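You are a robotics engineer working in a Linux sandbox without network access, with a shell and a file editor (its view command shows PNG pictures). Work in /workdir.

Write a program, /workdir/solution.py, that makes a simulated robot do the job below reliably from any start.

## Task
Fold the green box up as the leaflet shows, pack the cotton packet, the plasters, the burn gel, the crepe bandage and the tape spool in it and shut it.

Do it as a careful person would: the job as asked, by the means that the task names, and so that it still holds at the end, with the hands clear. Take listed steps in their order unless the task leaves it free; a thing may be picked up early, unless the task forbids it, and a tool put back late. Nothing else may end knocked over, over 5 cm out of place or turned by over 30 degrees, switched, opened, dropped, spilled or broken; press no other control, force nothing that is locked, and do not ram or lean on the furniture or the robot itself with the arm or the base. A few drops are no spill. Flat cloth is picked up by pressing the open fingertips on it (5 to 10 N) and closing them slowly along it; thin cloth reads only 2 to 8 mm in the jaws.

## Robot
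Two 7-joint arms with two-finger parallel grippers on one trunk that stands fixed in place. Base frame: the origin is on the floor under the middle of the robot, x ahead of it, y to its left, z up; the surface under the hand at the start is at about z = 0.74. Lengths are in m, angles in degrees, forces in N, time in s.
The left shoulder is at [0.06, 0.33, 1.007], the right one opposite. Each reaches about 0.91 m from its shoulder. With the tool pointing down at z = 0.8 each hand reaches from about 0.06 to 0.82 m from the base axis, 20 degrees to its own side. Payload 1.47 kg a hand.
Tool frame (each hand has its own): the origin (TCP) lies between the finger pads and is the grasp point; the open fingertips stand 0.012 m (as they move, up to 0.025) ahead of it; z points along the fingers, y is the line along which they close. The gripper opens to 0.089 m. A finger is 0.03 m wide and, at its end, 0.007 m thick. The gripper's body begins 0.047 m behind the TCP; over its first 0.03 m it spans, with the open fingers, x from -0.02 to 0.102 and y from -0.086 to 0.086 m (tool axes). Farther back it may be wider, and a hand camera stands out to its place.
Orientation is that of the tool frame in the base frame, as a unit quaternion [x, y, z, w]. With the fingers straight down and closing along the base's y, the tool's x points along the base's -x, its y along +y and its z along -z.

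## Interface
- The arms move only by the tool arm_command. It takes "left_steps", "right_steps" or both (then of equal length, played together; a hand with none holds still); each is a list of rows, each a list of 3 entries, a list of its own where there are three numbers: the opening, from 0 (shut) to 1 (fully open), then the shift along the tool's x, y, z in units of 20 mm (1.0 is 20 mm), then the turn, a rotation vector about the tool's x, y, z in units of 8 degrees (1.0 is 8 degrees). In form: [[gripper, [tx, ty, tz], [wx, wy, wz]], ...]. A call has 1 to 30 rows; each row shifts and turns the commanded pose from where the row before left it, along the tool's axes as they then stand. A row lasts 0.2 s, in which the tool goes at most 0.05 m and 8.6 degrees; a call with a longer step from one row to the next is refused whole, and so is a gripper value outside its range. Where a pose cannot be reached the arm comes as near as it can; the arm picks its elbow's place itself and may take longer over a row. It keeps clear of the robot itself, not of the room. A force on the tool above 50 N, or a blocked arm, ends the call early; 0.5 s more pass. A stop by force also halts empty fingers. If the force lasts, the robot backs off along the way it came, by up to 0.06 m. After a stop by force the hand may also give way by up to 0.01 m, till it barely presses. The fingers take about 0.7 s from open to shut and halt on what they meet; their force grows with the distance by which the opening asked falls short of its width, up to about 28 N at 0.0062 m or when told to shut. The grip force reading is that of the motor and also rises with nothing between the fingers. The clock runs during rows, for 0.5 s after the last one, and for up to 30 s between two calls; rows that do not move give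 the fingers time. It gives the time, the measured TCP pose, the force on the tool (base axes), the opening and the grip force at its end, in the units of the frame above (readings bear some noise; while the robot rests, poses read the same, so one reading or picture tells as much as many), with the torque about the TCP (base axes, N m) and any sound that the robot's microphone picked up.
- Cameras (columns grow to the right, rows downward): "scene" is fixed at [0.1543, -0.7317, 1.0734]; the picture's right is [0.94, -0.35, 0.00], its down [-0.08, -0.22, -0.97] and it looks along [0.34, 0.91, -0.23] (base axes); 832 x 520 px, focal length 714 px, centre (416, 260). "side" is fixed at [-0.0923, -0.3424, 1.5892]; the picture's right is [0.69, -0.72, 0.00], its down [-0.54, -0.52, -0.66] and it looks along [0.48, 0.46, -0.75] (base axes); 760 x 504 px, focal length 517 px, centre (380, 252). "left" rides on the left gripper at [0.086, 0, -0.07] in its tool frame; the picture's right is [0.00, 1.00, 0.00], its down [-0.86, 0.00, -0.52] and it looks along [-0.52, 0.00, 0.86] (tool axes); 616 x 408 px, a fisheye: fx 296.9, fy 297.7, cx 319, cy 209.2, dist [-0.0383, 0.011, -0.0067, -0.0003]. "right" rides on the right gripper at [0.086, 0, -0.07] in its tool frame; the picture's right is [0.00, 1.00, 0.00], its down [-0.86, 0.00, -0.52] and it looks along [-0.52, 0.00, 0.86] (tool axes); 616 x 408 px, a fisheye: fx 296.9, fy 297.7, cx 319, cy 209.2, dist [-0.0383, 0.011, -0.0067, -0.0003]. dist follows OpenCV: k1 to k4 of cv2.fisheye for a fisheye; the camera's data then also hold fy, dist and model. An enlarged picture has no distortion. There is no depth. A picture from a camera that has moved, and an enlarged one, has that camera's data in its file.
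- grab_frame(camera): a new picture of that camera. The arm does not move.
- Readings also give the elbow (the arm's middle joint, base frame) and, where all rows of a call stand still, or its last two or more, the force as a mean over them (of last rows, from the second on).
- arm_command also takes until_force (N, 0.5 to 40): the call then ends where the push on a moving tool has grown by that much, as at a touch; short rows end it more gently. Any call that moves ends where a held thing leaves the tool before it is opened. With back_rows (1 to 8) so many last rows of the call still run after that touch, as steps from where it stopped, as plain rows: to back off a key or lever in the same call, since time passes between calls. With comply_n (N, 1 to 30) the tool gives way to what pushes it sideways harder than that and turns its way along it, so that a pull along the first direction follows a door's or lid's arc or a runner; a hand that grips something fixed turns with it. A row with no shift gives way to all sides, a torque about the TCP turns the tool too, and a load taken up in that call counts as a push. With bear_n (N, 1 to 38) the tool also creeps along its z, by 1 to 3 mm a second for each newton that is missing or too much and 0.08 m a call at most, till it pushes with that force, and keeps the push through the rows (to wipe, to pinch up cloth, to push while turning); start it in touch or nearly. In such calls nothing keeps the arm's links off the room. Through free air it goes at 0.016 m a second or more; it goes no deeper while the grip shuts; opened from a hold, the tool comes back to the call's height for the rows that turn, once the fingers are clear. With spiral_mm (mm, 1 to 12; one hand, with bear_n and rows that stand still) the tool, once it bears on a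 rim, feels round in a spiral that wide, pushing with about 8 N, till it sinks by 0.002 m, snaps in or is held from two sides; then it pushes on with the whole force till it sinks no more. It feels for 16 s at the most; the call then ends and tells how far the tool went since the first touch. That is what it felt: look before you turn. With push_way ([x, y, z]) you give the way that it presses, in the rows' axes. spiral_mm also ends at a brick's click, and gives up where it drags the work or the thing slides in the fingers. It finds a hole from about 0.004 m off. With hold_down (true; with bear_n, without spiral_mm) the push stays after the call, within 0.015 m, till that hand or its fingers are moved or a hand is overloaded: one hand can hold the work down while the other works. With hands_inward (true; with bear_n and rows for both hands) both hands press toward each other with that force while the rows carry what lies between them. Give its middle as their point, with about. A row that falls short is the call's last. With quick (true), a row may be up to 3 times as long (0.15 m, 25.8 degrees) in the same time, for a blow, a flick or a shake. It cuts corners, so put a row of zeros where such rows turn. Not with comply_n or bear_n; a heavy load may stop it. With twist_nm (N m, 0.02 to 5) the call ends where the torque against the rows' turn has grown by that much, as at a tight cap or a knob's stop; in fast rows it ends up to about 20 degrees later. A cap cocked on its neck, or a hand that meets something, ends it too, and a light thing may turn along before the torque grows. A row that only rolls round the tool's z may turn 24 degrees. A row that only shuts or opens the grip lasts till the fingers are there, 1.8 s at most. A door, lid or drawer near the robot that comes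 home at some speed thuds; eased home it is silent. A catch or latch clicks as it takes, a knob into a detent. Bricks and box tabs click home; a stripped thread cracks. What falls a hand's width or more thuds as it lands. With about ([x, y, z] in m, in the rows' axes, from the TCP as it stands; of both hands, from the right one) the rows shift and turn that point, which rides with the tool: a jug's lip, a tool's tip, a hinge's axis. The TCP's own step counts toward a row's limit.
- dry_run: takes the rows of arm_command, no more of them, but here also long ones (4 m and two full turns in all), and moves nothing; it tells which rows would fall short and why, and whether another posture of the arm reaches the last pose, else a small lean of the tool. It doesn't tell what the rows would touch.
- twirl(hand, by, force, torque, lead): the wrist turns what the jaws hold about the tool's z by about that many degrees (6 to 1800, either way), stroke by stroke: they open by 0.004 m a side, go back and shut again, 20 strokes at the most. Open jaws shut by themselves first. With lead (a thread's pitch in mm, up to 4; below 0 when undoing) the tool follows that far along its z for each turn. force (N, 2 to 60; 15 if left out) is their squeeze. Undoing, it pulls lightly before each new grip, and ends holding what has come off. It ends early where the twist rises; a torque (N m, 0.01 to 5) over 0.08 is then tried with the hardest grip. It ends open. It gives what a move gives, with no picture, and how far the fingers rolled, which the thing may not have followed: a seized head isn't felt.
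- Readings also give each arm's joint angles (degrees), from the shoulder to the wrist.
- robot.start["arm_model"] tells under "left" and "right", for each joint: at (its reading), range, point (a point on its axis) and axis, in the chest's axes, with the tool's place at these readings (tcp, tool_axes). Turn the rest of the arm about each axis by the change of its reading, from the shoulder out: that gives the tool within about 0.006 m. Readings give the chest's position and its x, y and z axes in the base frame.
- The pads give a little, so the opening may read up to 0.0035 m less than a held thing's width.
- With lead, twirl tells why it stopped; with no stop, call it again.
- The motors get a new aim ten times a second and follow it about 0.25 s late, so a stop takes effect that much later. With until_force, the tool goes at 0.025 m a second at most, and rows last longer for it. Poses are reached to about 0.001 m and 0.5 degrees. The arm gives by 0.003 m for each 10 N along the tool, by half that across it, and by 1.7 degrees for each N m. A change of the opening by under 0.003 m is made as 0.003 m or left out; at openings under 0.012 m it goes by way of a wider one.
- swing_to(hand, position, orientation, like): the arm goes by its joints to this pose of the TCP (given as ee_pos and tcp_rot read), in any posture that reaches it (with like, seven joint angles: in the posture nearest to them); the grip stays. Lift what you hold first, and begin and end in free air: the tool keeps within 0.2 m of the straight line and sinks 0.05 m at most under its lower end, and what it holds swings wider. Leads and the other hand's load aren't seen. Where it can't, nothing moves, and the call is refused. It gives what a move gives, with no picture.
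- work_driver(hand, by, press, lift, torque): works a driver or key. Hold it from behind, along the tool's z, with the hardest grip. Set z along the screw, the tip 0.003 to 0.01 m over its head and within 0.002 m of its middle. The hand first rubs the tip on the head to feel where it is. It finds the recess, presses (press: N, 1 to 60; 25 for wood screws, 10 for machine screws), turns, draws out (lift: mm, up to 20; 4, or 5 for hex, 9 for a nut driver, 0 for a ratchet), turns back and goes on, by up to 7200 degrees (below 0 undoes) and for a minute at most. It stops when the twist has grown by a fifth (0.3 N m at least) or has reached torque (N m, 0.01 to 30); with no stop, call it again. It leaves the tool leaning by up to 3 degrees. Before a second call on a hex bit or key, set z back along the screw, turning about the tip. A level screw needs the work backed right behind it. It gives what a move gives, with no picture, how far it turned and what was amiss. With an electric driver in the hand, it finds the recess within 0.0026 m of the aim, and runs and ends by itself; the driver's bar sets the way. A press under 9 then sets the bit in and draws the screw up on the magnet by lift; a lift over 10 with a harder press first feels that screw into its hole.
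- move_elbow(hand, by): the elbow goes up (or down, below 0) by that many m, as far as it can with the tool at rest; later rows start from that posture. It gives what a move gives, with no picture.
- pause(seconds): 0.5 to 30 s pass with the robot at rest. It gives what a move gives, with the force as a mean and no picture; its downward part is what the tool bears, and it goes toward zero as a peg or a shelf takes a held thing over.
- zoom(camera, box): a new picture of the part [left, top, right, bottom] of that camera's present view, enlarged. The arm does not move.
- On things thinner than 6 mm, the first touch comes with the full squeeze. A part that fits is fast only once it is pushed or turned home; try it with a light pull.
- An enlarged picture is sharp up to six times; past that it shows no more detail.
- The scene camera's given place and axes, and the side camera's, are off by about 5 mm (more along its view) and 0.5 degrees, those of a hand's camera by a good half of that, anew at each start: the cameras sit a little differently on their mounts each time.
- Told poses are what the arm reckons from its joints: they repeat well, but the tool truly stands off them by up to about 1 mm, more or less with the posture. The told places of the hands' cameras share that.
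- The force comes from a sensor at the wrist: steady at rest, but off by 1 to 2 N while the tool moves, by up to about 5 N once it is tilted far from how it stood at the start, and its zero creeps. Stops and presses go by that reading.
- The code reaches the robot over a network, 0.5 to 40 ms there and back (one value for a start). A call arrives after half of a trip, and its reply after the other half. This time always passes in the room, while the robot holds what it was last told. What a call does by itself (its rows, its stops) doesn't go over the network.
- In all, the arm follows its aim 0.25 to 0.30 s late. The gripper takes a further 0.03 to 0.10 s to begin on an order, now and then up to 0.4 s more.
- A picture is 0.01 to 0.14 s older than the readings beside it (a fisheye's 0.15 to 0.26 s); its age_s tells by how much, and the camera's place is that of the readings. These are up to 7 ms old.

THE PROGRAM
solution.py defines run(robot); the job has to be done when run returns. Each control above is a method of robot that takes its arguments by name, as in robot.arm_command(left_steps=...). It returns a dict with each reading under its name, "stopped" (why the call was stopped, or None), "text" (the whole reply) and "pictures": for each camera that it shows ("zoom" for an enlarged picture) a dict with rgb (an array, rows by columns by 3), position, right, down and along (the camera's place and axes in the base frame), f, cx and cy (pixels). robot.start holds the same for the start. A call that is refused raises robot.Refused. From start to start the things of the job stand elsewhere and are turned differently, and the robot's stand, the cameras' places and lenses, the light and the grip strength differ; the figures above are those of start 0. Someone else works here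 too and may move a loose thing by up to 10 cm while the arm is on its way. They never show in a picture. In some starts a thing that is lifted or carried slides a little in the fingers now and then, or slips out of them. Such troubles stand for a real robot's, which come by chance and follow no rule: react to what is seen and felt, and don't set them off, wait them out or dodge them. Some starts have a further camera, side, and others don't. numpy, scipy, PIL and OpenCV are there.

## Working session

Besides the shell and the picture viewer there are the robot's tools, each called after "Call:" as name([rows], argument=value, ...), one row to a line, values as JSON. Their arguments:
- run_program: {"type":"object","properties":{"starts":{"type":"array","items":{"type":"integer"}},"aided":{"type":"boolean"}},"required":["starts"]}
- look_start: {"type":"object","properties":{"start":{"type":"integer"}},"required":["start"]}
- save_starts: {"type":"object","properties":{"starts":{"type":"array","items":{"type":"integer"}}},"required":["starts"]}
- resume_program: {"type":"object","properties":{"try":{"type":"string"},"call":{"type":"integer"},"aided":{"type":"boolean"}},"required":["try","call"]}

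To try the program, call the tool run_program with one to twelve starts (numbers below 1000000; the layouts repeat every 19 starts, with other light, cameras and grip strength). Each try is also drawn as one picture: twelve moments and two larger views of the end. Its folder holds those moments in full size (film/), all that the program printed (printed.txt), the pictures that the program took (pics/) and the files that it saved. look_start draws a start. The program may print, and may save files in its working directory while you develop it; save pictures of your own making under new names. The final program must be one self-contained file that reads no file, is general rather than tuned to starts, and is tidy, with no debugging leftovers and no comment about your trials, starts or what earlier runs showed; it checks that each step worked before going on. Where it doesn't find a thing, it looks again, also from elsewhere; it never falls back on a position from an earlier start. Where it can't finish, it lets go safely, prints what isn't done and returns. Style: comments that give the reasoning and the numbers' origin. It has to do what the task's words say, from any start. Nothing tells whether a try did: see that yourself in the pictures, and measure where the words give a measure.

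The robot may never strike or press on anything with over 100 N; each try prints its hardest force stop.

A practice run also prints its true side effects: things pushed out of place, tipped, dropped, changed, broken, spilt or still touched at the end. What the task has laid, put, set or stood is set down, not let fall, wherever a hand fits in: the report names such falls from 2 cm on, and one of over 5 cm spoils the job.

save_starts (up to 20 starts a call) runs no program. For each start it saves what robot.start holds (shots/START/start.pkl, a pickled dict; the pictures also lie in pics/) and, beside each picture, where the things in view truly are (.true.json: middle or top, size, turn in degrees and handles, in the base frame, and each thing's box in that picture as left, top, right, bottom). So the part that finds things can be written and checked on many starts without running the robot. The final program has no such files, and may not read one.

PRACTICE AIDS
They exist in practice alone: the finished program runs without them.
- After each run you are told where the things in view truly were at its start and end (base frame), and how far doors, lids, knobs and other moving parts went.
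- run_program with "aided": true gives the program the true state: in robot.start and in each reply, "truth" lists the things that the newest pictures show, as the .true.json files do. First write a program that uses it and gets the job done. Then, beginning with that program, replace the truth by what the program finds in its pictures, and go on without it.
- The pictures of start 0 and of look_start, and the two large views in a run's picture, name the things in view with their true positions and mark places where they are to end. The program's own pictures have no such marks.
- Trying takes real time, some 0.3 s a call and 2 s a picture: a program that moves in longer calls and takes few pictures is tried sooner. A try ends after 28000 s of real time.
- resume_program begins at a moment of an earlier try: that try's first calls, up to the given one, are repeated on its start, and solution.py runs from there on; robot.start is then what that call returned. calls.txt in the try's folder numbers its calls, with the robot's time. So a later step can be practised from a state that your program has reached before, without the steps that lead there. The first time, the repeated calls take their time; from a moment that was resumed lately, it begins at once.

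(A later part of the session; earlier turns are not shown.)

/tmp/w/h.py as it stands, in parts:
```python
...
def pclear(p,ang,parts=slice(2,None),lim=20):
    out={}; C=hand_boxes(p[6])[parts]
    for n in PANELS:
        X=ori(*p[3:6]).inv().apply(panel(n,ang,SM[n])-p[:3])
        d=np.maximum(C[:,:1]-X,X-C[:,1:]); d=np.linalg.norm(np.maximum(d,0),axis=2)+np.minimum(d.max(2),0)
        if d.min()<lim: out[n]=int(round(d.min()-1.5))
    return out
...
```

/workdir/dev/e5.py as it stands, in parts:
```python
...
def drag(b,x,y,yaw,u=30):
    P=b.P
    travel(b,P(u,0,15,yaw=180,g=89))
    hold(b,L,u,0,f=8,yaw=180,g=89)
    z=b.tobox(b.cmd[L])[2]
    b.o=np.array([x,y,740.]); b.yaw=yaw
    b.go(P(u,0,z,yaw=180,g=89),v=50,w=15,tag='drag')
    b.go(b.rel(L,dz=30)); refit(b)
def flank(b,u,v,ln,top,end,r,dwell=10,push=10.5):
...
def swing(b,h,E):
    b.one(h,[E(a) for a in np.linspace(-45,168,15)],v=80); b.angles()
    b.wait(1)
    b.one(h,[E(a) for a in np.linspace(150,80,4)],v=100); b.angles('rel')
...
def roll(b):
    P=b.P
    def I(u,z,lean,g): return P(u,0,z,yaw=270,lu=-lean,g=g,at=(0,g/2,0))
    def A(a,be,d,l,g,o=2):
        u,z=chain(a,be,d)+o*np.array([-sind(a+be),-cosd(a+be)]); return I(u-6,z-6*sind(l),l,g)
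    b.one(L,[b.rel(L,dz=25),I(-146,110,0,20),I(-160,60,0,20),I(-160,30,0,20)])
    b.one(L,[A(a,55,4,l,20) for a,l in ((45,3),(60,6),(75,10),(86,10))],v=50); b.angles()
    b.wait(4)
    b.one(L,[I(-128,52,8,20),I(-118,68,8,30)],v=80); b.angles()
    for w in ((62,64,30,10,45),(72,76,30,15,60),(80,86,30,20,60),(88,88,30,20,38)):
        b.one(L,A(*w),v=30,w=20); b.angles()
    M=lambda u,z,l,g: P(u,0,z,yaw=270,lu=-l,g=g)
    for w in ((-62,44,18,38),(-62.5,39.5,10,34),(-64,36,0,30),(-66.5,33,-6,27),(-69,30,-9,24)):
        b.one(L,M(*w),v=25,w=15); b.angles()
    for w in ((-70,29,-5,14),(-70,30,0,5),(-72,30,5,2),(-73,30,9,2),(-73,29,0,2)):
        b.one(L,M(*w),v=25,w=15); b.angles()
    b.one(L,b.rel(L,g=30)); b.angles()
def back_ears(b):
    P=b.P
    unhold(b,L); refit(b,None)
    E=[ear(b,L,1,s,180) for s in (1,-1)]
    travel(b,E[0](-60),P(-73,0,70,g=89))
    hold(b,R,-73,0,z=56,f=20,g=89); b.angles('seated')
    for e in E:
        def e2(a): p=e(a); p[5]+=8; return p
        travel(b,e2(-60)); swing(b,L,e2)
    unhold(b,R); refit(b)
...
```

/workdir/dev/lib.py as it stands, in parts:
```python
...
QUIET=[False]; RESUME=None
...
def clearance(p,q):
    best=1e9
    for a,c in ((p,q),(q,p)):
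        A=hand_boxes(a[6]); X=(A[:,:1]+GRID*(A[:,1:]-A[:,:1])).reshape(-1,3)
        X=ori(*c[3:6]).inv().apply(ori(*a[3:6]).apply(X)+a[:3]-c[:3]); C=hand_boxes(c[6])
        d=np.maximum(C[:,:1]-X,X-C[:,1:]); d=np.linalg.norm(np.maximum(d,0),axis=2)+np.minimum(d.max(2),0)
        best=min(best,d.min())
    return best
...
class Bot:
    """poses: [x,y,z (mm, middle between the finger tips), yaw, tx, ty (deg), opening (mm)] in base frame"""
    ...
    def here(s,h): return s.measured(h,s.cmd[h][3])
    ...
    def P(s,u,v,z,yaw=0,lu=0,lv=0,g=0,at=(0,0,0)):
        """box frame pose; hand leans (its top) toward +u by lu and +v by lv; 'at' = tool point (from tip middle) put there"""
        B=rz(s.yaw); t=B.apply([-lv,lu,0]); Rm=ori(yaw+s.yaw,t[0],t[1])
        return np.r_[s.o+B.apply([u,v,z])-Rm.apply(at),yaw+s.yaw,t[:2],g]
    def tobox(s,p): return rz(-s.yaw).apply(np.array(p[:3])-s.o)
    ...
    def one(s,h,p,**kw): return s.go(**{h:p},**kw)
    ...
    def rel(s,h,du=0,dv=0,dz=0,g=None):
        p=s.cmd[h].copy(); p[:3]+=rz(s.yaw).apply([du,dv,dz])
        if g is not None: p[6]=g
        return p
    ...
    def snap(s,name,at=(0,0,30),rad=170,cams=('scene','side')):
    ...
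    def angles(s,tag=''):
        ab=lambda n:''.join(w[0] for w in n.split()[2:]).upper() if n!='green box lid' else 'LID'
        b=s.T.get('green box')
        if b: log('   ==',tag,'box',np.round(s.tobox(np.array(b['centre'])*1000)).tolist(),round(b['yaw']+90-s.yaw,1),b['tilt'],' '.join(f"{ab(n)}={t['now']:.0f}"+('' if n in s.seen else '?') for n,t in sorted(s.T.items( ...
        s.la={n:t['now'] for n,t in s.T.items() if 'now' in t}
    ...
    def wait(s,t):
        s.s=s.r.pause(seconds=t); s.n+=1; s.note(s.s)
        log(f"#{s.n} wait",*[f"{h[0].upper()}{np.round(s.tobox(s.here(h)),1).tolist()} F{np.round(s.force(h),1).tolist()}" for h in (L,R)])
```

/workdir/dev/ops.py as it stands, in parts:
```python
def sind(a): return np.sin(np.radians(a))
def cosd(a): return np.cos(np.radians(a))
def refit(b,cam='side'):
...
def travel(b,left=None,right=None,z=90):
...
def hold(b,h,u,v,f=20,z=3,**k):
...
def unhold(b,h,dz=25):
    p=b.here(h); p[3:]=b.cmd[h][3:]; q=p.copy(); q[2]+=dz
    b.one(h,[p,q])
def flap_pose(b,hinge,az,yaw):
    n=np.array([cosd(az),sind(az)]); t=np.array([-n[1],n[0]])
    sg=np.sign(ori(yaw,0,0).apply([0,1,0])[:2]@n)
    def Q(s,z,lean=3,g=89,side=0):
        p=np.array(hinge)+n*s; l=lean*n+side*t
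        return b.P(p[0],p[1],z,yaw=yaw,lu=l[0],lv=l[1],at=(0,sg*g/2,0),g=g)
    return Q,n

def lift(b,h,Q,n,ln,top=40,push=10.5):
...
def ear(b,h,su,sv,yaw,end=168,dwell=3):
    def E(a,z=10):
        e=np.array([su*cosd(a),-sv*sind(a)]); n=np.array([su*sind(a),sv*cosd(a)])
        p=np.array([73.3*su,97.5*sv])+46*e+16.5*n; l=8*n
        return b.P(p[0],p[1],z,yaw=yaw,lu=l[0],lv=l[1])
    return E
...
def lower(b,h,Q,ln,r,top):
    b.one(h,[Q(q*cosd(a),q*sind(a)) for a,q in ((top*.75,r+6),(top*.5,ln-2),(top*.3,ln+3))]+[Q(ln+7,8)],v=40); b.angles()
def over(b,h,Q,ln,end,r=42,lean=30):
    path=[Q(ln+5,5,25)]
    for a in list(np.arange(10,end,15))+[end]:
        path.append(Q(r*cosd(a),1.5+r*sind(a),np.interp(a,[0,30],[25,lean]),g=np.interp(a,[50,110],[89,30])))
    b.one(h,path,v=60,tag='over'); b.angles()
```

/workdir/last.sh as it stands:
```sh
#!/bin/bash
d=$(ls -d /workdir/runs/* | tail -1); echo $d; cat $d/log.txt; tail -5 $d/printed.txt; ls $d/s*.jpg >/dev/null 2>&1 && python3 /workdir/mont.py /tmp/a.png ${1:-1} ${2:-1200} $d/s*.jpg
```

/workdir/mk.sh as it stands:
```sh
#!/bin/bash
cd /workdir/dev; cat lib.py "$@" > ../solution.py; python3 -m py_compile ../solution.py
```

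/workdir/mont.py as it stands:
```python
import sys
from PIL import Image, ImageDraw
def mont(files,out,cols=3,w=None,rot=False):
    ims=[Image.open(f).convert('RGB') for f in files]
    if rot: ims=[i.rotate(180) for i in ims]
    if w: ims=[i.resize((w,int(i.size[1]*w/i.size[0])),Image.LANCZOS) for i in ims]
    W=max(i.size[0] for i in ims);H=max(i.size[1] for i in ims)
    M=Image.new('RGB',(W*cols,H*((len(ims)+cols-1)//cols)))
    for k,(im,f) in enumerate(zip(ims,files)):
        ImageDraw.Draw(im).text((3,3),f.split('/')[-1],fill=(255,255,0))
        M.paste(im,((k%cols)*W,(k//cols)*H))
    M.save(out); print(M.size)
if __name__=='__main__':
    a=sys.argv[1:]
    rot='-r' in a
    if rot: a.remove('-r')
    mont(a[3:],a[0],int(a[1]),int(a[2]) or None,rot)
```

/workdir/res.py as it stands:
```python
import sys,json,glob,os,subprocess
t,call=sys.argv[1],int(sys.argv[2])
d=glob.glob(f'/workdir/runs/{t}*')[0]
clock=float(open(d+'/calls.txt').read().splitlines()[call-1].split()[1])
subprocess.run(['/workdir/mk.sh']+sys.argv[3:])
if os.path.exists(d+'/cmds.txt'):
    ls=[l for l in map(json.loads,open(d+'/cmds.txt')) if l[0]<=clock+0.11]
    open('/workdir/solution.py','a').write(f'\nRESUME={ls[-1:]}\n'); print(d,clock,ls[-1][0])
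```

Call:
resume_program(try="038_start0", call=83, aided=true)

```text
start 0: the program ran to its end; ended at 184 s after 20 calls; force stops 0; side effects: aid box is still touched; aid box inner is still touched; picture: runs/039_start0/film.png
truly, at the start (base frame, m): green box middle [0.381, 0.213, 0.741], turned -107.0 degrees; cotton packet middle [0.455, -0.082, 0.761], turned -82.0 degrees; green box inside top [0.383, 0.213, 0.743], turned -107.0 degrees; plasters middle [0.373, -0.172, 0.759], turned -96.0 degrees; burn gel middle [0.265, -0.123, 0.76], turned -86.0 degrees; crepe bandage middle [0.455, -0.178, 0.761], turned -90.0 degrees; tape spool middle [0.358, -0.074, 0.758], turned -90.0 degrees; goods board middle [0.363, -0.124, 0.744], turned -90.0 degrees; green box back wall middle [0.48, 0.183, 0.741], turned to -0.0 degrees (shut 90.0, open 0.0); green box left side middle [0.418, 0.331, 0.741], turned to 0.0 degrees (shut 90.0, open 0.0); green box front wall middle [0.283, 0.244, 0.741], turned to -0.0 degrees (shut 90.0, open 0.0); green box right side middle [0.345, 0.095, 0.741], turned to 0.0 degrees (shut 90.0, open 0.0); green box left back ear middle [0.516, 0.3, 0.741], turned to 0.0 degrees (shut 90.0, open 0.0); green box right back ear middle [0.443, 0.065, 0.741], turned to 0.0 degrees (shut 90.0, open 0.0); green box wall top middle [0.254, 0.253, 0.741], turned to -0.0 degrees (shut 90.0, open 0.0); green box right lid wing middle [0.544, 0.045, 0.741], turned to 0.0 degrees (shut 90.0, open 0.0)
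truly, at the end (base frame, m): green box middle [0.424, 0.207, 0.741], turned -104.0 degrees; cotton packet middle [0.455, -0.082, 0.761], turned -82.0 degrees; green box inside top [0.426, 0.206, 0.743], turned -104.0 degrees; plasters middle [0.373, -0.172, 0.759], turned -96.0 degrees; burn gel middle [0.265, -0.123, 0.76], turned -86.0 degrees; crepe bandage middle [0.455, -0.178, 0.761], turned -90.0 degrees; tape spool middle [0.358, -0.074, 0.758], turned -90.0 degrees; green box wall top middle [0.352, 0.225, 0.794], turned to 96.5 degrees (shut 90.0, open 0.0); green box inner wall middle [0.369, 0.221, 0.772], turned to 51.8 degrees (shut 90.0, open 0.0); green box front wall middle [0.349, 0.226, 0.768], turned to 88.6 degrees (shut 90.0, open 0.0); green box back wall middle [0.524, 0.181, 0.741], turned to 0.0 degrees (shut 90.0, open 0.0); green box left front ear middle [0.369, 0.289, 0.767], turned to 89.6 degrees (shut 90.0, open 0.0); green box right front ear middle [0.336, 0.16, 0.767], turned to 89.6 degrees (shut 90.0, open 0.0); green box right back ear middle [0.491, 0.074, 0.768], turned to -34.0 degrees (shut 90.0, open 0.0); green box right side middle [0.4, 0.114, 0.768], turned to 91.4 degrees (shut 90.0, open 0.0); green box left side middle [0.447, 0.299, 0.768], turned to 91.4 degrees (shut 90.0, open 0.0)
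truly, parts that move: green box back wall turns from 90 (shut) to 0 (open) degrees: -0 at the start, -0.1 to -0 on the way, 0 at the end; green box left side turns from 90 (shut) to 0 (open) degrees: 0 at the start, 0 to 91.9 on the way, 91.4 at the end; green box front wall turns from 90 (shut) to 0 (open) degrees: -0 at the start, -0 to 90.5 on the way, 88.6 at the end; green box right side turns from 90 (shut) to 0 (open) degrees: 0 at the start, 0 to 91.9 on the way, 91.4 at the end; green box left back ear turns from 90 (shut) to 0 (open) degrees: 0 at the start, -37.5 to 0 on the way, -37.5 at the end; green box right back ear turns from 90 (shut) to 0 (open) degrees: 0 at the start, -34.1 to 0 on the way, -34 at the end; green box wall top turns from 90 (shut) to 0 (open) degrees: -0 at the start, -0 to 99.2 on the way, 96.5 at the end; green box right lid wing turns from 90 (shut) to 0 (open) degrees: 0 at the start, 0 to 0 on the way, 0 at the end
```

```bash
cd /workdir && ./last.sh
```

```text
/workdir/runs/039_start0
frame [424,206.6,740] -14.3
#2  t=157.0 L[-171.3,1.5,30.2] F[-0.1,0.2,-0.3] g20.4/0.0 err[-1.3,1.5,0.2,0.4] R[53.5,-24.6,5.1] F[1.9,0.3,24.7] g0.0/22.0  
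#3  t=159.8 L[-95.7,0.6,55.5] F[-2.4,0.3,0.8] g20.4/0.1  
   ==  box [0,0,1] 0.3 0 FW=72 IW=2 LFE=89 LS=92 RBE=-34 RFE=89 RS=92 WT=63
#4 wait L[-96.1,0.5,55.5] F[-2.1,0.3,1.4] R[53.5,-24.6,5.1] F[1.6,0.5,24.8]
#5  t=165.9 L[-133.6,0.7,66.2] F[-0.4,0.8,0] g30.0/0.1  
   ==  box [0,0,1] 0.3 0 FW=48 WT=52
#6  t=167.2 L[-114.5,1.1,69] F[-1.4,0.1,0.2] g45.3/0.1  
   ==  box [0,0,1] 0.3 0 FW=61 WT=61
#7  t=168.4 L[-105.2,0.8,60.3] F[-1.3,1.6,1] g60.3/0.0 err[-1.4,0.8,0.6,0.1]  
   ==  box [0,0,1] 0.3 0 FW=69 IW=4 WT=73
#8  t=169.5 L[-92.5,0.8,51.7] F[-1.4,1.3,2.4] g60.9/0.8 err[-0.9,0.8,1.6,0.3]  
JOINT 8 left [19.8,-27.7,-6.2,181.3,-23.6,6.5,112.6]
   ==  box [0,0,1] 0.3 0 FW=75 IW=5 WT=82
#9  t=170.9 L[-74.3,0.5,50.4] F[-1.4,1.6,3.2] g38.4/0.2 err[-1.4,0.5,0.9,0.1]  
   ==  box [0,0,1] 0.3 0 FW=80 IW=6 WT=90
#10  t=172.0 L[-62.7,0.7,45.3] F[-1,0.8,3.9] g38.4/0.4 err[-0.7,0.7,1.3,0.2]  
   ==  box [0,0,1] 0.3 0 FW=90 WT=92
#11  t=173.7 L[-61.3,0.6,42.7] F[-0.3,0.5,5.6] g33.3/1.1 err[1.2,0.6,3.2,0.6]  
   ==  box [0,0,1] 0.3 0 IW=11 WT=98
#12  t=175.1 L[-63.1,0.6,40] F[-2.2,1.6,8.9] g29.7/2.5 err[0.9,0.6,4,0.2]  
   ==  box [0,0,1] 0.3 0 IW=24 WT=99
#13  t=176.2 L[-65.3,0.6,37.2] F[-1.4,0.6,8.9] g27.6/3.1 err[1.2,0.6,4.2,0.7]  
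   ==  box [0,0,1] 0.3 0 IW=35
#14  t=177.2 L[-67.7,0.5,34.4] F[-1,1.6,8.3] g24.9/9.7 err[1.3,0.5,4.4,0.4]  
   ==  box [0,0,1] 0.3 0 IW=48
#15  t=178.6 L[-69.2,0.4,31.8] F[-1.2,1.2,4.4] g19.5/17.0 err[0.8,0.4,2.8,0.6]  
   ==  box [0,0,1] 0.3 0 IW=60 WT=98
#16  t=179.6 L[-70.4,0.4,32.5] F[-2.8,0,6.1] g17.1/25.1 err[-0.4,0.4,2.5,0.3]  
   ==  box [0,0,1] 0.3 0 FW=89 IW=63 WT=97
#17  t=180.6 L[-70.2,0.4,33.3] F[1.3,0,5.4] g16.8/23.9 err[1.8,0.4,3.3,0.2]  
   ==  box [0,0,1] 0.3 0 
#18  t=181.6 L[-70.5,0.3,33.7] F[1.4,1.3,7.7] g16.5/23.0 err[2.5,0.3,3.7,0.4]  
   ==  box [0,0,1] 0.3 0 
#19  t=182.9 L[-70.5,0.3,34.5] F[-2.5,1.2,11.5] g16.5/23.0 err[2.5,0.3,5.5,0.8]  
   ==  box [0,0,1] 0.3 0 
#20  t=184.3 L[-71.5,0.2,31.2] F[2.4,0.1,2.5] g30.9/1.6 err[1.5,0.2,2.2,0.4]  
   ==  box [0,0,1] 0.3 0 IW=52
```

```bash
cd /workdir && python3 - <<'E'
s=open('dev/e5.py').read()
a=s.index("    M=lambda u,z,l,g"); c=s.index("def back_ears")
s=s[:a]+'''def tuck(b):
    M=lambda u,z,l,g: b.P(u,0,z,yaw=270,lu=-l,g=g)
    for w in ((-60,44,18,44),(-58.5,36.5,10,42),(-60.5,32.5,0,36),(-64.5,28.5,-6,33),(-68,25,-8,29)):
        b.one(L,M(*w),v=25,w=15); b.angles()
    for u,l,g in ((-69,-7,14),(-70,-2,5),(-72,3,2),(-73,8,2),(-73,2,2)):
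        b.one(L,M(u,b.tobox(b.here(L))[2]+(1 if l!=2 else 0),l,g),v=25,w=15); b.angles()
    b.one(L,b.rel(L,g=30)); b.angles()
'''+s[c:]
s=s.replace("    unhold(b,L); refit(b,None)\n    E=","    unhold(b,R); refit(b,None)\n    E=")
open('dev/e5.py','w').write(s)
E
cat > dev/r.py <<'E'
def run(robot):
    b=Bot(robot); refit(b); b.o=np.array([424,206.6,740]); b.yaw=-14.3; tuck(b)
    if b.T['green box inner wall']['now']>80: back_ears(b)
E
python3 res.py 039 92 ops.py e5.py r.py
```

```text
/workdir/runs/039_start0 170.9 170.9
```

Call:
resume_program(try="039_start0", call=92, aided=true)

```text
start 0: the program crashed; ended at 205 s after 22 calls; force stops 0; side effects: aid box inner is still touched; picture: runs/040_start0/film.png
truly, at the start (base frame, m): green box middle [0.381, 0.213, 0.741], turned -107.0 degrees; cotton packet middle [0.455, -0.082, 0.761], turned -82.0 degrees; green box inside top [0.383, 0.213, 0.743], turned -107.0 degrees; plasters middle [0.373, -0.172, 0.759], turned -96.0 degrees; burn gel middle [0.265, -0.123, 0.76], turned -86.0 degrees; crepe bandage middle [0.455, -0.178, 0.761], turned -90.0 degrees; tape spool middle [0.358, -0.074, 0.758], turned -90.0 degrees; goods board middle [0.363, -0.124, 0.744], turned -90.0 degrees; green box back wall middle [0.48, 0.183, 0.741], turned to -0.0 degrees (shut 90.0, open 0.0); green box left side middle [0.418, 0.331, 0.741], turned to 0.0 degrees (shut 90.0, open 0.0); green box front wall middle [0.283, 0.244, 0.741], turned to -0.0 degrees (shut 90.0, open 0.0); green box right side middle [0.345, 0.095, 0.741], turned to 0.0 degrees (shut 90.0, open 0.0); green box left back ear middle [0.516, 0.3, 0.741], turned to 0.0 degrees (shut 90.0, open 0.0); green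 box right back ear middle [0.443, 0.065, 0.741], turned to 0.0 degrees (shut 90.0, open 0.0); green box wall top middle [0.254, 0.253, 0.741], turned to -0.0 degrees (shut 90.0, open 0.0); green box right lid wing middle [0.544, 0.045, 0.741], turned to 0.0 degrees (shut 90.0, open 0.0)
truly, at the end (base frame, m): green box middle [0.427, 0.238, 0.741], turned -105.0 degrees; cotton packet middle [0.455, -0.082, 0.761], turned -82.0 degrees; green box inside top [0.429, 0.237, 0.743], turned -105.0 degrees; plasters middle [0.373, -0.172, 0.759], turned -96.0 degrees; burn gel middle [0.265, -0.123, 0.76], turned -86.0 degrees; crepe bandage middle [0.455, -0.178, 0.761], turned -90.0 degrees; tape spool middle [0.358, -0.074, 0.758], turned -90.0 degrees; green box inner wall middle [0.347, 0.259, 0.793], turned to 66.4 degrees (shut 90.0, open 0.0); green box wall top middle [0.321, 0.266, 0.786], turned to 54.9 degrees (shut 90.0, open 0.0); green box right front ear middle [0.341, 0.192, 0.767], turned to 93.4 degrees (shut 90.0, open 0.0); green box front wall middle [0.336, 0.262, 0.762], turned to 50.6 degrees (shut 90.0, open 0.0); green box right back ear middle [0.493, 0.105, 0.768], turned to -34.0 degrees (shut 90.0, open 0.0); green box left front ear middle [0.375, 0.32, 0.767], turned to 93.8 degrees (shut 90.0, open 0.0); green box right side middle [0.403, 0.145, 0.768], turned to 91.6 degrees (shut 90.0, open 0.0); green box left side middle [0.451, 0.331, 0.768], turned to 91.5 degrees (shut 90.0, open 0.0); green box right lid wing middle [0.596, 0.077, 0.742], turned to 0.0 degrees (shut 90.0, open 0.0)
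truly, parts that move: green box back wall turns from 90 (shut) to 0 (open) degrees: -0 at the start, -0 to 1 on the way, 0 at the end; green box left side turns from 90 (shut) to 0 (open) degrees: 0 at the start, 0 to 91.9 on the way, 91.5 at the end; green box front wall turns from 90 (shut) to 0 (open) degrees: -0 at the start, -0 to 90.5 on the way, 50.6 at the end; green box right side turns from 90 (shut) to 0 (open) degrees: 0 at the start, 0 to 91.9 on the way, 91.6 at the end; green box left back ear turns from 90 (shut) to 0 (open) degrees: 0 at the start, -37.5 to 145.5 on the way, 72.7 at the end; green box right back ear turns from 90 (shut) to 0 (open) degrees: 0 at the start, -34.1 to 0 on the way, -34 at the end; green box wall top turns from 90 (shut) to 0 (open) degrees: -0 at the start, -0 to 99.1 on the way, 54.9 at the end; green box right lid wing turns from 90 (shut) to 0 (open) degrees: 0 at the start, 0 to 0 on the way, 0 at the end
Traceback (most recent call last):
  File "solution.py", line 312, in run
    if b.T['green box inner wall']['now']>80: back_ears(b)
                                              ~~~~~~~~~^^^
  File "solution.py", line 303, in back_ears
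    travel(b,e2(-60)); swing(b,L,e2)
    ~~~~~~^^^^^^^^^^^
  File "solution.py", line 168, in travel
    b.go(**{h:[X[h] for X in way]+[goal[h]] for h in goal}); QUIET[0]=q
    ~~~~^^^^^^^^^^^^^^^^^^^^^^^^^^^^^^^^^^^^^^^^^^^^^^^^^^^
  File "solution.py", line 103, in go
    if any('out of reach' in k for k in s.s): raise Stop('reach')
                                              ^^^^^^^^^^^^^^^^^^^
<run_path>.Stop: reach
```

```bash
cd /workdir && ./last.sh
```

```text
/workdir/runs/040_start0
frame [424,206.6,740] -14.3
#2  t=172.1 L[-60.2,0.6,45] F[-0.6,0,2.7] g44.4/0.3 R[53.5,-24.7,5.1] F[1.4,1.1,24.8] g0.0/22.8  
   ==  box [0,0,1] 0.3 0 FW=90 IW=6 LFE=90 LS=91 RBE=-34 RFE=90 RS=91 WT=90
#3  t=173.2 L[-57.5,0.7,38.6] F[-0.4,0.9,4.6] g42.0/0.2 err[1,0.7,2.1,0.5]  
   ==  box [0,0,1] 0.3 0 IW=11 WT=98
#4  t=174.6 L[-60.3,0.8,35.3] F[-2.6,1.5,8.2] g35.7/2.7 err[0.2,0.8,2.8,0.2]  
   ==  box [0,0,1] 0.3 0 IW=25 WT=99
CLEARANCE  14
#5  t=175.8 L[-63.5,0.7,31.5] F[-0.6,1.2,6.7] g32.4/3.0 err[1,0.7,3,0.6]  
   ==  box [0,0,1] 0.3 0 IW=38
CLEARANCE  14
#6  t=176.5 L[-66.8,0.6,28.6] F[0.3,0.8,6.7] g28.5/2.7 err[1.2,0.6,3.6,0.7]  
   ==  box [0,0,1] 0.3 0 IW=49
#7  t=177.8 L[-68.6,0.8,30.3] F[2.1,0.7,0] g21.3/26.0  
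   ==  box [0,0,3] 0.3 1 BW=1 IW=63 WT=96
#8  t=179.2 L[-69.6,0.6,31.1] F[2.1,0.7,-0.4] g17.7/28.2  
   ==  box [0,0,3] 0.3 1 FW=89 IW=72 WT=90
#9  t=180.4 L[-71.7,0.3,31] F[5.5,0.8,-0.3] g15.3/25.0  
   ==  box [-1,0,2] 0.3 0 IW=88 WT=80
#10  t=181.3 L[-72.9,0.4,30.6] F[5.3,-0.1,-0.2] g12.9/18.7 err[0.1,0.4,-1.4,0.1]  
   ==  box [-1,0,2] 0.3 0 IW=100 WT=72
#11  t=182.5 L[-73.6,0.3,30.7] F[3,1.7,-0.3] g12.9/18.2  
   ==  box [-1,0,1] 0.3 0 
#12  t=183.4 L[-73.9,0.7,30.4] F[0.2,0.5,-0.1] g29.7/0.0  
   ==  box [-1,0,1] 0.3 0 
#13  t=184.4 R[50.9,-24.9,28.6] F[0.4,0,0] g0.0/22.7 err[-1.4,-0.3,-1.8,0.4]  
frame [418.6,206.6,740] -14.0
hold right 17 [-73.3,-0.2,56.5] [-0.4,-1.8,18.8]
   == seated box [2,25,1] -4.0 0 FW=50 IW=65 LBE=-38 LFE=90 LS=91 RBE=-34? RFE=90 RS=91 WT=56
CLEARANCE  13
#19  t=197.9 L[31.4,71.6,10.6] F[-0.3,-0.4,0.1] g0.0/23.0  
   ==  box [2,25,1] -4.0 0 IW=66 LBE=146 LFE=92 RFE=92 WT=55
#20 wait L[31.7,71.6,10.5] F[-0.4,-0.4,-0.1] R[-73,-0.4,56.2] F[0.8,-3,19.2]
#21  t=200.8 L[97.9,52.9,10.8] F[1.2,-2,1] g0.0/23.0 err[0.3,-2.2,0.8,0.2]  
   == rel box [1,31,1] -2.0 0 FW=50 IW=66 LBE=73 LFE=93 LS=92? RBE=-34? RFE=93 RS=92 WT=55
#22  t=204.6 L[85.3,-90.1,90.7] F[0,0.5,-0.3] g0.0/22.7 err[3.3,55.5,80.7,4.5]  {'left hand out of reach,approached as far as the arm can': 'row 7 (row 7: the arm would meet the other arm; short by 0.023 m and 2.0 degrees)'}
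    ~~~~^^^^^^^^^^^^^^^^^^^^^^^^^^^^^^^^^^^^^^^^^^^^^^^^^^^
  File "solution.py", line 103, in go
    if any('out of reach' in k for k in s.s): raise Stop('reach')
                                              ^^^^^^^^^^^^^^^^^^^
<run_path>.Stop: reach
```

```bash
cd /workdir && ls runs/040*/film; sed -n 104,114p runs/040*/calls.txt; tail -9 runs/040*/cmds.txt | cut -c1-230
```

```text
00_153s.png
01_164s.png
02_164s.png
03_173s.png
04_173s.png
05_182s.png
06_182s.png
07_194s.png
08_194s.png
09_205s.png
10_205s.png
11_205s.png
104 183.4 s arm_command
105 184.4 s arm_command
106 189.4 s arm_command
107 190.5 s arm_command
108 191.3 s arm_command
109 192.0 s arm_command
110 193.8 s arm_command
111 197.9 s arm_command
112 199.4 s pause
113 200.8 s arm_command
114 204.6 s arm_command
[184.4, [353.26, 224.63, 770.57, 255.7, -0.49, -1.94, 30.0], [468.57, 169.85, 770.43, -103.51, 14.86, 19.06, 0.0], [36.4, -11.6, -18.5, 162.7, -8.4, 26.4, 101.0], [15.3, 58.2, 42.2, 75.1, -13.0, 60.4, -27.4]]
[189.4, [533.49, 327.93, 750.0, 165.95, -5.56, -5.75, 0.0], [347.78, 224.32, 810.0, -14.05, 0.0, 0.0, 89.0], [37.1, 21.9, -37.3, 131.4, 38.3, 30.4, -44.9], [27.3, 50.9, 50.2, 84.6, -41.7, 64.1, -80.5]]
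[190.5, [533.49, 327.93, 750.0, 165.95, -5.56, -5.75, 0.0], [347.78, 224.32, 790.0, -14.05, 0.0, 0.0, 89.0], [37.1, 21.8, -37.3, 131.4, 38.3, 30.3, -44.9], [28.2, 52.1, 49.1, 84.3, -42.5, 63.4, -80.1]]
[191.3, [533.49, 327.93, 750.0, 165.95, -5.56, -5.75, 0.0], [347.67, 222.56, 785.93, -14.05, 0.0, 0.0, 89.0], [37.1, 21.9, -37.3, 131.4, 38.3, 30.3, -44.9], [28.2, 52.0, 49.0, 84.4, -42.6, 63.2, -79.9]]
[192.0, [533.49, 327.93, 750.0, 165.95, -5.56, -5.75, 0.0], [347.07, 221.29, 784.22, -14.05, 0.0, 0.0, 89.0], [37.1, 21.9, -37.3, 131.4, 38.3, 30.3, -44.9], [27.9, 51.7, 49.1, 85.1, -42.8, 62.7, -79.8]]
[193.8, [533.49, 327.93, 750.0, 165.95, -5.56, 2.25, 0.0], [347.07, 221.29, 784.22, -14.05, 0.0, 0.0, 89.0], [36.7, 27.1, -39.5, 122.9, 33.7, 43.4, -40.6], [27.9, 51.7, 49.0, 85.1, -42.8, 62.7, -79.7]]
[197.9, [466.81, 268.55, 750.0, 165.95, 7.99, 7.71, 0.0], [347.07, 221.29, 784.22, -14.05, 0.0, 0.0, 89.0], [42.4, 17.9, -30.7, 131.9, 4.4, 41.9, -5.6], [27.9, 51.7, 49.0, 85.2, -42.8, 62.6, -79.7]]
[200.8, [526.58, 236.35, 750.0, 165.95, 0.56, 15.98, 0.0], [347.07, 221.29, 784.22, -14.05, 0.0, 0.0, 89.0], [33.1, 32.6, -25.3, 107.7, 17.9, 60.1, -16.2], [27.6, 51.6, 49.2, 85.8, -43.2, 61.5, -80.0]]
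[204.6, [462.83, 45.46, 750.0, 165.95, 2.2, 0.31, 0.0], [347.07, 221.29, 784.22, -14.05, 0.0, 0.0, 89.0], [-40.1, 53.9, 84.1, 114.1, -54.2, 74.9, 51.4], [27.4, 51.5, 49.2, 86.2, -43.3, 60.9, -79.7]]
```

View /workdir/runs/040_start0/film.png

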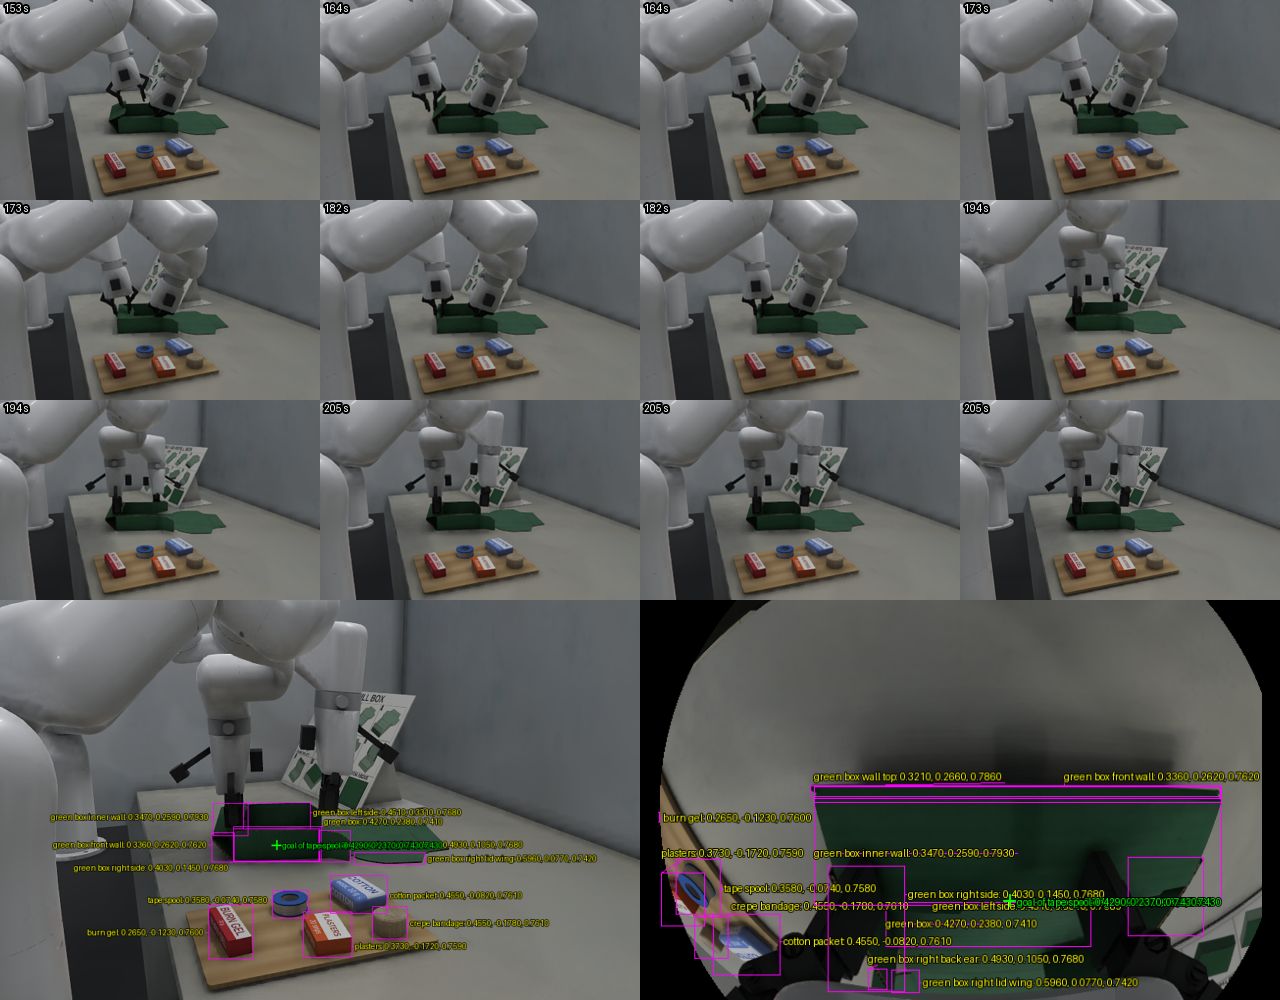

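```bash
cd /workdir && python3 - <<'E'
s=open('dev/e5.py').read()
a=s.index("def tuck"); c=s.index("def run")
s=s[:a]+'''def tuck(b):
    M=lambda u,z,l,g: b.P(u,0,z,yaw=270,lu=-l,g=g)
    b.one(L,[M(*w) for w in ((-60,44,18,44),(-58.5,36.5,10,42),(-60.5,32.5,0,36),(-63,26,-6,35),(-64,17,-8,35))],v=25,w=15); b.angles()
    for u,l,g in ((-68,-7,14),(-70,-3,5),(-72,2,2),(-73,5,2)):
        b.one(L,M(u,b.tobox(b.here(L))[2]+0.5,l,g),v=25,w=15); b.angles()
    b.one(L,M(-72,b.tobox(b.here(L))[2],0,18)); b.angles()
    b.one(L,M(-72,11,0,18),v=25); b.angles()
    b.one(L,M(-73,11,0,2),v=25); b.angles()
def back_ears(b):
    P=b.P
    unhold(b,R); refit(b,None)
    E=ear(b,R,1,-1,0)
    def e2(a): p=E(a); p[5]+=10; p[3]-=45; return p
    travel(b,None,e2(-60)); swing(b,R,e2)
    b.one(L,b.rel(L,g=30)); b.angles()
    E=ear(b,L,1,1,180)
    def e2(a): p=E(a); p[5]+=10; return p
    travel(b,e2(-60),P(-73,0,70,g=89)); b.angles()
    hold(b,R,-73,0,z=56,f=20,g=89); b.angles('seated')
    swing(b,L,e2)
    unhold(b,R); refit(b)
'''+s[c:]
open('dev/e5.py','w').write(s)
E
python3 res.py 039 92 ops.py e5.py r.py
```

```text
/workdir/runs/039_start0 170.9 170.9
```

Call:
resume_program(try="039_start0", call=92, aided=true)

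```text
start 0: the program crashed; ended at 186 s after 11 calls; force stops 0; side effects: aid box front is still touched; aid box inner is still touched; picture: runs/041_start0/film.png
truly, at the start (base frame, m): green box middle [0.381, 0.213, 0.741], turned -107.0 degrees; cotton packet middle [0.455, -0.082, 0.761], turned -82.0 degrees; green box inside top [0.383, 0.213, 0.743], turned -107.0 degrees; plasters middle [0.373, -0.172, 0.759], turned -96.0 degrees; burn gel middle [0.265, -0.123, 0.76], turned -86.0 degrees; crepe bandage middle [0.455, -0.178, 0.761], turned -90.0 degrees; tape spool middle [0.358, -0.074, 0.758], turned -90.0 degrees; goods board middle [0.363, -0.124, 0.744], turned -90.0 degrees; green box back wall middle [0.48, 0.183, 0.741], turned to -0.0 degrees (shut 90.0, open 0.0); green box left side middle [0.418, 0.331, 0.741], turned to 0.0 degrees (shut 90.0, open 0.0); green box front wall middle [0.283, 0.244, 0.741], turned to -0.0 degrees (shut 90.0, open 0.0); green box right side middle [0.345, 0.095, 0.741], turned to 0.0 degrees (shut 90.0, open 0.0); green box left back ear middle [0.516, 0.3, 0.741], turned to 0.0 degrees (shut 90.0, open 0.0); green box right back ear middle [0.443, 0.065, 0.741], turned to 0.0 degrees (shut 90.0, open 0.0); green box wall top middle [0.254, 0.253, 0.741], turned to -0.0 degrees (shut 90.0, open 0.0); green box right lid wing middle [0.544, 0.045, 0.741], turned to 0.0 degrees (shut 90.0, open 0.0)
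truly, at the end (base frame, m): green box middle [0.424, 0.206, 0.742], turned -104.0 degrees; cotton packet middle [0.455, -0.082, 0.761], turned -82.0 degrees; green box inside top [0.426, 0.206, 0.743], turned -104.0 degrees; plasters middle [0.373, -0.172, 0.759], turned -96.0 degrees; burn gel middle [0.265, -0.123, 0.76], turned -86.0 degrees; crepe bandage middle [0.455, -0.178, 0.761], turned -90.0 degrees; tape spool middle [0.358, -0.074, 0.758], turned -90.0 degrees; green box inner wall middle [0.356, 0.224, 0.77], turned to 100.8 degrees (shut 90.0, open 0.0); green box front wall middle [0.35, 0.226, 0.768], turned to 89.7 degrees (shut 90.0, open 0.0); green box wall top middle [0.353, 0.225, 0.795], turned to 79.5 degrees (shut 90.0, open 0.0); green box right back ear middle [0.49, 0.073, 0.768], turned to -34.0 degrees (shut 90.0, open 0.0); green box left front ear middle [0.369, 0.289, 0.767], turned to 89.6 degrees (shut 90.0, open 0.0); green box right front ear middle [0.336, 0.16, 0.767], turned to 89.6 degrees (shut 90.0, open 0.0); green box right side middle [0.4, 0.114, 0.768], turned to 91.4 degrees (shut 90.0, open 0.0); green box left side middle [0.448, 0.299, 0.768], turned to 91.4 degrees (shut 90.0, open 0.0); green box right lid wing middle [0.594, 0.047, 0.742], turned to 0.0 degrees (shut 90.0, open 0.0)
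truly, parts that move: green box back wall turns from 90 (shut) to 0 (open) degrees: -0 at the start, -0.1 to 0.4 on the way, -0.1 at the end; green box left side turns from 90 (shut) to 0 (open) degrees: 0 at the start, 0 to 91.8 on the way, 91.4 at the end; green box front wall turns from 90 (shut) to 0 (open) degrees: -0 at the start, -0 to 90.5 on the way, 89.7 at the end; green box right side turns from 90 (shut) to 0 (open) degrees: 0 at the start, 0 to 91.8 on the way, 91.4 at the end; green box left back ear turns from 90 (shut) to 0 (open) degrees: 0 at the start, 0 to 0 on the way, 0 at the end; green box right back ear turns from 90 (shut) to 0 (open) degrees: 0 at the start, -34.1 to 0 on the way, -34 at the end; green box wall top turns from 90 (shut) to 0 (open) degrees: -0 at the start, -0 to 98.2 on the way, 79.5 at the end; green box right lid wing turns from 90 (shut) to 0 (open) degrees: 0 at the start, 0 to 0 on the way, 0 at the end
Traceback (most recent call last):
  File "solution.py", line 316, in run
    if b.T['green box inner wall']['now']>80: back_ears(b)
                                              ~~~~~~~~~^^^
  File "solution.py", line 301, in back_ears
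    travel(b,None,e2(-60)); swing(b,R,e2)
                            ~~~~~^^^^^^^^
  File "solution.py", line 243, in swing
    b.one(h,[E(a) for a in np.linspace(-45,168,15)],v=80); b.angles()
    ~~~~~^^^^^^^^^^^^^^^^^^^^^^^^^^^^^^^^^^^^^^^^^^^^^^^^
  File "solution.py", line 110, in one
    def one(s,h,p,**kw): return s.go(**{h:p},**kw)
                                ~~~~^^^^^^^^^^^^^^
  File "solution.py", line 85, in go
    if cl<0: raise Stop('hands would meet')
             ^^^^^^^^^^^^^^^^^^^^^^^^^^^^^^
<run_path>.Stop: hands would meet
```

```bash
cd /workdir && ./last.sh
```

```text
/workdir/runs/041_start0
frame [424,206.6,740] -14.3
CLEARANCE  9
#2  t=174.5 L[-64.3,0.4,19.7] F[-1.6,0.7,5.8] g35.1/2.9 err[-0.3,0.4,2.7,0.3] R[53.5,-24.7,5.1] F[1.6,0.8,24.9] g0.0/22.8  
   ==  box [0,0,1] 0.3 0 FW=90 IW=50 LFE=90 LS=91 RBE=-34 RFE=90 RS=91 WT=98
CLEARANCE  12
#3  t=175.4 L[-68.3,0.3,20.6] F[-1.2,0.5,1.4] g24.0/20.5  
   ==  box [0,0,2] 0.3 0 IW=73 LFE=91 RFE=91 WT=88
#4  t=176.4 L[-71.3,0.5,21.1] F[-2.5,0.4,-0.1] g13.5/17.8 err[-1.3,0.5,-0.1,0.9]  
   ==  box [0,0,2] 0.3 0 IW=104 WT=70
#5  t=177.9 L[-73.5,0.4,21.1] F[-0.1,-0.1,-0.3] g9.6/20.4 err[-1.5,0.4,-0.4,0.7]  
   ==  box [0,0,1] 0.3 0 IW=109 LFE=90 RFE=90 WT=71
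#6  t=178.8 L[-72.8,0.3,21.2] F[3.9,1.1,-3.1] g11.1/23.0  
   ==  box [0,0,1] 0.3 0 IW=109
#7  t=180.1 L[-72.3,0.9,21.7] F[0.2,0.6,-0.3] g18.0/0.1  
   ==  box [0,0,1] 0.3 0 IW=102 WT=78
#8  t=181.2 L[-72.8,1,10.8] F[0.2,0.5,-0.4] g18.0/0.0  
   ==  box [0,0,1] 0.3 0 
#9  t=182.5 L[-73.6,1.1,11.4] F[-2.4,0.6,-0.1] g9.6/18.4  
   ==  box [0,0,1] 0.3 0 WT=79
#10  t=183.4 R[51.7,-24.8,28.3] F[0.2,-0.1,-0.6] g0.0/22.7 err[-1.6,-0.1,-1.8,0.4]  
frame [424.2,206.2,740] -14.4
CLEARANCE  -17
                                ~~~~^^^^^^^^^^^^^^
  File "solution.py", line 85, in go
    if cl<0: raise Stop('hands would meet')
             ^^^^^^^^^^^^^^^^^^^^^^^^^^^^^^
<run_path>.Stop: hands would meet
```

```bash
cd /workdir && python3 - <<'E'
s=open('dev/e5.py').read()
a=s.index("def back_ears"); c=s.index("def run")
s=s[:a]+'''def back_ears(b):
    P=b.P
    b.one(L,b.rel(L,g=30)); unhold(b,R); refit(b,None)
    def leaned(E):
        def e(a): p=E(a); p[5]+=10; return p
        return e
    E=leaned(ear(b,R,1,-1,0)); k=dict(yaw=270,lv=20)
    travel(b,P(-8,32,20,**k),E(-60)); hold(b,L,-8,32,**k); swing(b,R,E); unhold(b,L); refit(b,None)
    E=leaned(ear(b,L,1,1,180))
    travel(b,E(-60),P(-73,0,70,g=89)); b.angles()
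    hold(b,R,-73,0,z=56,f=20,g=89); b.angles('seated')
    swing(b,L,E)
    unhold(b,R); refit(b); b.angles('done')
def flap(b,end=150,dwell=1):
    P=b.P
    Q,n=flap_pose(b,(272.8,0),0,90)
    k=dict(yaw=0,lu=-8,lv=-20)
    travel(b,Q(54,15),P(150,-60,20,**k))
    hold(b,R,150,-60,f=27,**k)
    q=lift(b,L,Q,n,46,top=48,push=9.5)
    lower(b,L,Q,46,q,48)
    over(b,L,Q,46,end,r=36)
    b.wait(dwell)
    b.one(L,[Q(-20,40,30,g=30),Q(20,58,20,g=30)],v=80); b.angles('rel')
    unhold(b,R); refit(b,None)
'''+s[c:]
open('dev/e5.py','w').write(s)
E
cat > /tmp/w/t4.py <<'E'
from h import *
Q,n=flap_pose(b,(272.8,0),0,90); r=36
path=[Q(36*cosd(a),36*sind(a)) for a in (0,20,48)]+[Q(r*cosd(a),1.5+r*sind(a),np.interp(a,[0,30],[25,30]),g=np.interp(a,[50,110],[89,30])) for a in range(10,151,20)]
ang=dict(LS=90,RS=90,LBE=90,RBE=90,LFE=90,RFE=90,FW=90,WT=90,IW=90,LLW=90,RLW=90)
print([pclear(p,ang) for p in path])
for yaw in (0,-90):
 for u,v,lu,lv in ((120,0,-10,0),(110,-10,-15,0),(100,0,-10,0),(100,0,0,0),(135,0,-20,0),(120,-30,-10,-10)):
    H=P(u,v,5,yaw=yaw,lu=lu,lv=lv); print(yaw,u,v,lu,lv,[int(clearance(p,H)) for p in path],pclear(H,ang))
E
cd /tmp/w; python3 t4.py; cd /workdir
cat > dev/r.py <<'E'
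def run(robot):
    b=Bot(robot); refit(b); QUIET[0]=True; back_ears(b)
    travel(b,None,b.P(-50,-220,120)); drag(b,275,190,0)
    flank(b,215,91.7,46,48,158,36,push=9.5); b.snap('wings',at=(120,0,30),rad=250)
E
python3 res.py 041 101 ops.py e5.py r.py
```

```text
[{}, {}, {}, {}, {}, {}, {}, {}, {}, {}, {}]
0 120 0 -10 0 [22, 19, 9, 54, 50, 42, 48, 53, 54, 43, 35] {'LBE': 16, 'RBE': 16}
0 110 -10 -15 0 [42, 39, 29, 74, 70, 61, 68, 73, 74, 62, 55] {'LBE': 6, 'RBE': 4}
0 100 0 -10 0 [42, 39, 29, 73, 70, 62, 68, 73, 74, 63, 55] {'LBE': 2, 'RBE': 2}
0 100 0 0 0 [23, 20, 10, 53, 51, 43, 49, 54, 55, 44, 36] {'LBE': 10, 'RBE': 10}
0 135 0 -20 0 [28, 24, 14, 59, 56, 47, 53, 59, 58, 48, 41] {'LBE': 8, 'RBE': 8}
0 120 -30 -10 -10 [24, 21, 11, 55, 52, 43, 49, 55, 55, 43, 37] {'RS': 3, 'RBE': 4}
-90 120 0 -10 0 [12, 10, 3, 44, 46, 39, 44, 48, 53, 41, 31] {}
-90 110 -10 -15 0 [28, 25, 19, 59, 62, 54, 60, 64, 68, 56, 46] {'LS': 17, 'RBE': 10}
-90 100 0 -10 0 [32, 29, 22, 64, 66, 59, 64, 68, 72, 61, 51] {}
-90 100 0 0 0 [21, 19, 9, 50, 51, 44, 49, 54, 57, 45, 36] {}
-90 135 0 -20 0 [9, 6, 0, 40, 43, 35, 41, 46, 49, 37, 27] {'BW': 18, 'LBE': 12, 'RBE': 12}
-90 120 -30 -10 -10 [14, 12, 9, 45, 47, 40, 45, 50, 54, 42, 32] {'RS': 16, 'RBE': -3}
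/workdir/runs/041_start0 182.5 182.5
```

Call:
resume_program(try="041_start0", call=101, aided=true)

```text
start 0: the program crashed; ended at 216 s after 21 calls; force stops 0; side effects: none; picture: runs/042_start0/film.png
truly, at the start (base frame, m): green box middle [0.381, 0.213, 0.741], turned -107.0 degrees; cotton packet middle [0.455, -0.082, 0.761], turned -82.0 degrees; green box inside top [0.383, 0.213, 0.743], turned -107.0 degrees; plasters middle [0.373, -0.172, 0.759], turned -96.0 degrees; burn gel middle [0.265, -0.123, 0.76], turned -86.0 degrees; crepe bandage middle [0.455, -0.178, 0.761], turned -90.0 degrees; tape spool middle [0.358, -0.074, 0.758], turned -90.0 degrees; goods board middle [0.363, -0.124, 0.744], turned -90.0 degrees; green box back wall middle [0.48, 0.183, 0.741], turned to -0.0 degrees (shut 90.0, open 0.0); green box left side middle [0.418, 0.331, 0.741], turned to 0.0 degrees (shut 90.0, open 0.0); green box front wall middle [0.283, 0.244, 0.741], turned to -0.0 degrees (shut 90.0, open 0.0); green box right side middle [0.345, 0.095, 0.741], turned to 0.0 degrees (shut 90.0, open 0.0); green box left back ear middle [0.516, 0.3, 0.741], turned to 0.0 degrees (shut 90.0, open 0.0); green box right back ear middle [0.443, 0.065, 0.741], turned to 0.0 degrees (shut 90.0, open 0.0); green box wall top middle [0.254, 0.253, 0.741], turned to -0.0 degrees (shut 90.0, open 0.0); green box right lid wing middle [0.544, 0.045, 0.741], turned to 0.0 degrees (shut 90.0, open 0.0)
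truly, at the end (base frame, m): green box middle [0.424, 0.207, 0.742], turned -104.0 degrees; cotton packet middle [0.455, -0.082, 0.761], turned -82.0 degrees; green box inside top [0.426, 0.206, 0.743], turned -104.0 degrees; plasters middle [0.373, -0.172, 0.759], turned -96.0 degrees; burn gel middle [0.265, -0.123, 0.76], turned -86.0 degrees; crepe bandage middle [0.455, -0.178, 0.761], turned -90.0 degrees; tape spool middle [0.358, -0.074, 0.758], turned -90.0 degrees; green box left back ear middle [0.511, 0.253, 0.767], turned to 90.6 degrees (shut 90.0, open 0.0); green box wall top middle [0.353, 0.225, 0.795], turned to 89.8 degrees (shut 90.0, open 0.0); green box front wall middle [0.349, 0.226, 0.768], turned to 89.5 degrees (shut 90.0, open 0.0); green box inner wall middle [0.356, 0.224, 0.768], turned to 89.4 degrees (shut 90.0, open 0.0); green box back wall middle [0.524, 0.181, 0.742], turned to -0.1 degrees (shut 90.0, open 0.0); green box left front ear middle [0.369, 0.289, 0.767], turned to 89.6 degrees (shut 90.0, open 0.0); green box left side middle [0.447, 0.3, 0.768], turned to 91.4 degrees (shut 90.0, open 0.0); green box lid middle [0.619, 0.157, 0.741], turned to 0.1 degrees (shut 90.0, open 0.0); green box left lid wing middle [0.65, 0.265, 0.742], turned to 0.0 degrees (shut 90.0, open 0.0)
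truly, parts that move: green box back wall turns from 90 (shut) to 0 (open) degrees: -0 at the start, -0.1 to 0.4 on the way, -0.1 at the end; green box left side turns from 90 (shut) to 0 (open) degrees: 0 at the start, 0 to 91.8 on the way, 91.4 at the end; green box front wall turns from 90 (shut) to 0 (open) degrees: -0 at the start, -0 to 90.5 on the way, 89.5 at the end; green box right side turns from 90 (shut) to 0 (open) degrees: 0 at the start, 0 to 91.8 on the way, 91.2 at the end; green box left back ear turns from 90 (shut) to 0 (open) degrees: 0 at the start, -37.5 to 166.7 on the way, 90.6 at the end; green box right back ear turns from 90 (shut) to 0 (open) degrees: 0 at the start, -34.1 to 166.7 on the way, 91.2 at the end; green box wall top turns from 90 (shut) to 0 (open) degrees: -0 at the start, -0 to 98.2 on the way, 89.8 at the end; green box right lid wing turns from 90 (shut) to 0 (open) degrees: 0 at the start, 0 to 0 on the way, 0 at the end
Traceback (most recent call last):
  File "solution.py", line 328, in run
    travel(b,None,b.P(-50,-220,120)); drag(b,275,190,0)
    ~~~~~~^^^^^^^^^^^^^^^^^^^^^^^^^^
  File "solution.py", line 168, in travel
    b.go(**{h:[X[h] for X in way]+[goal[h]] for h in goal}); QUIET[0]=q
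    ~~~~^^^^^^^^^^^^^^^^^^^^^^^^^^^^^^^^^^^^^^^^^^^^^^^^^^^
  File "solution.py", line 103, in go
    if any('out of reach' in k for k in s.s): raise Stop('reach')
                                              ^^^^^^^^^^^^^^^^^^^
<run_path>.Stop: reach
```

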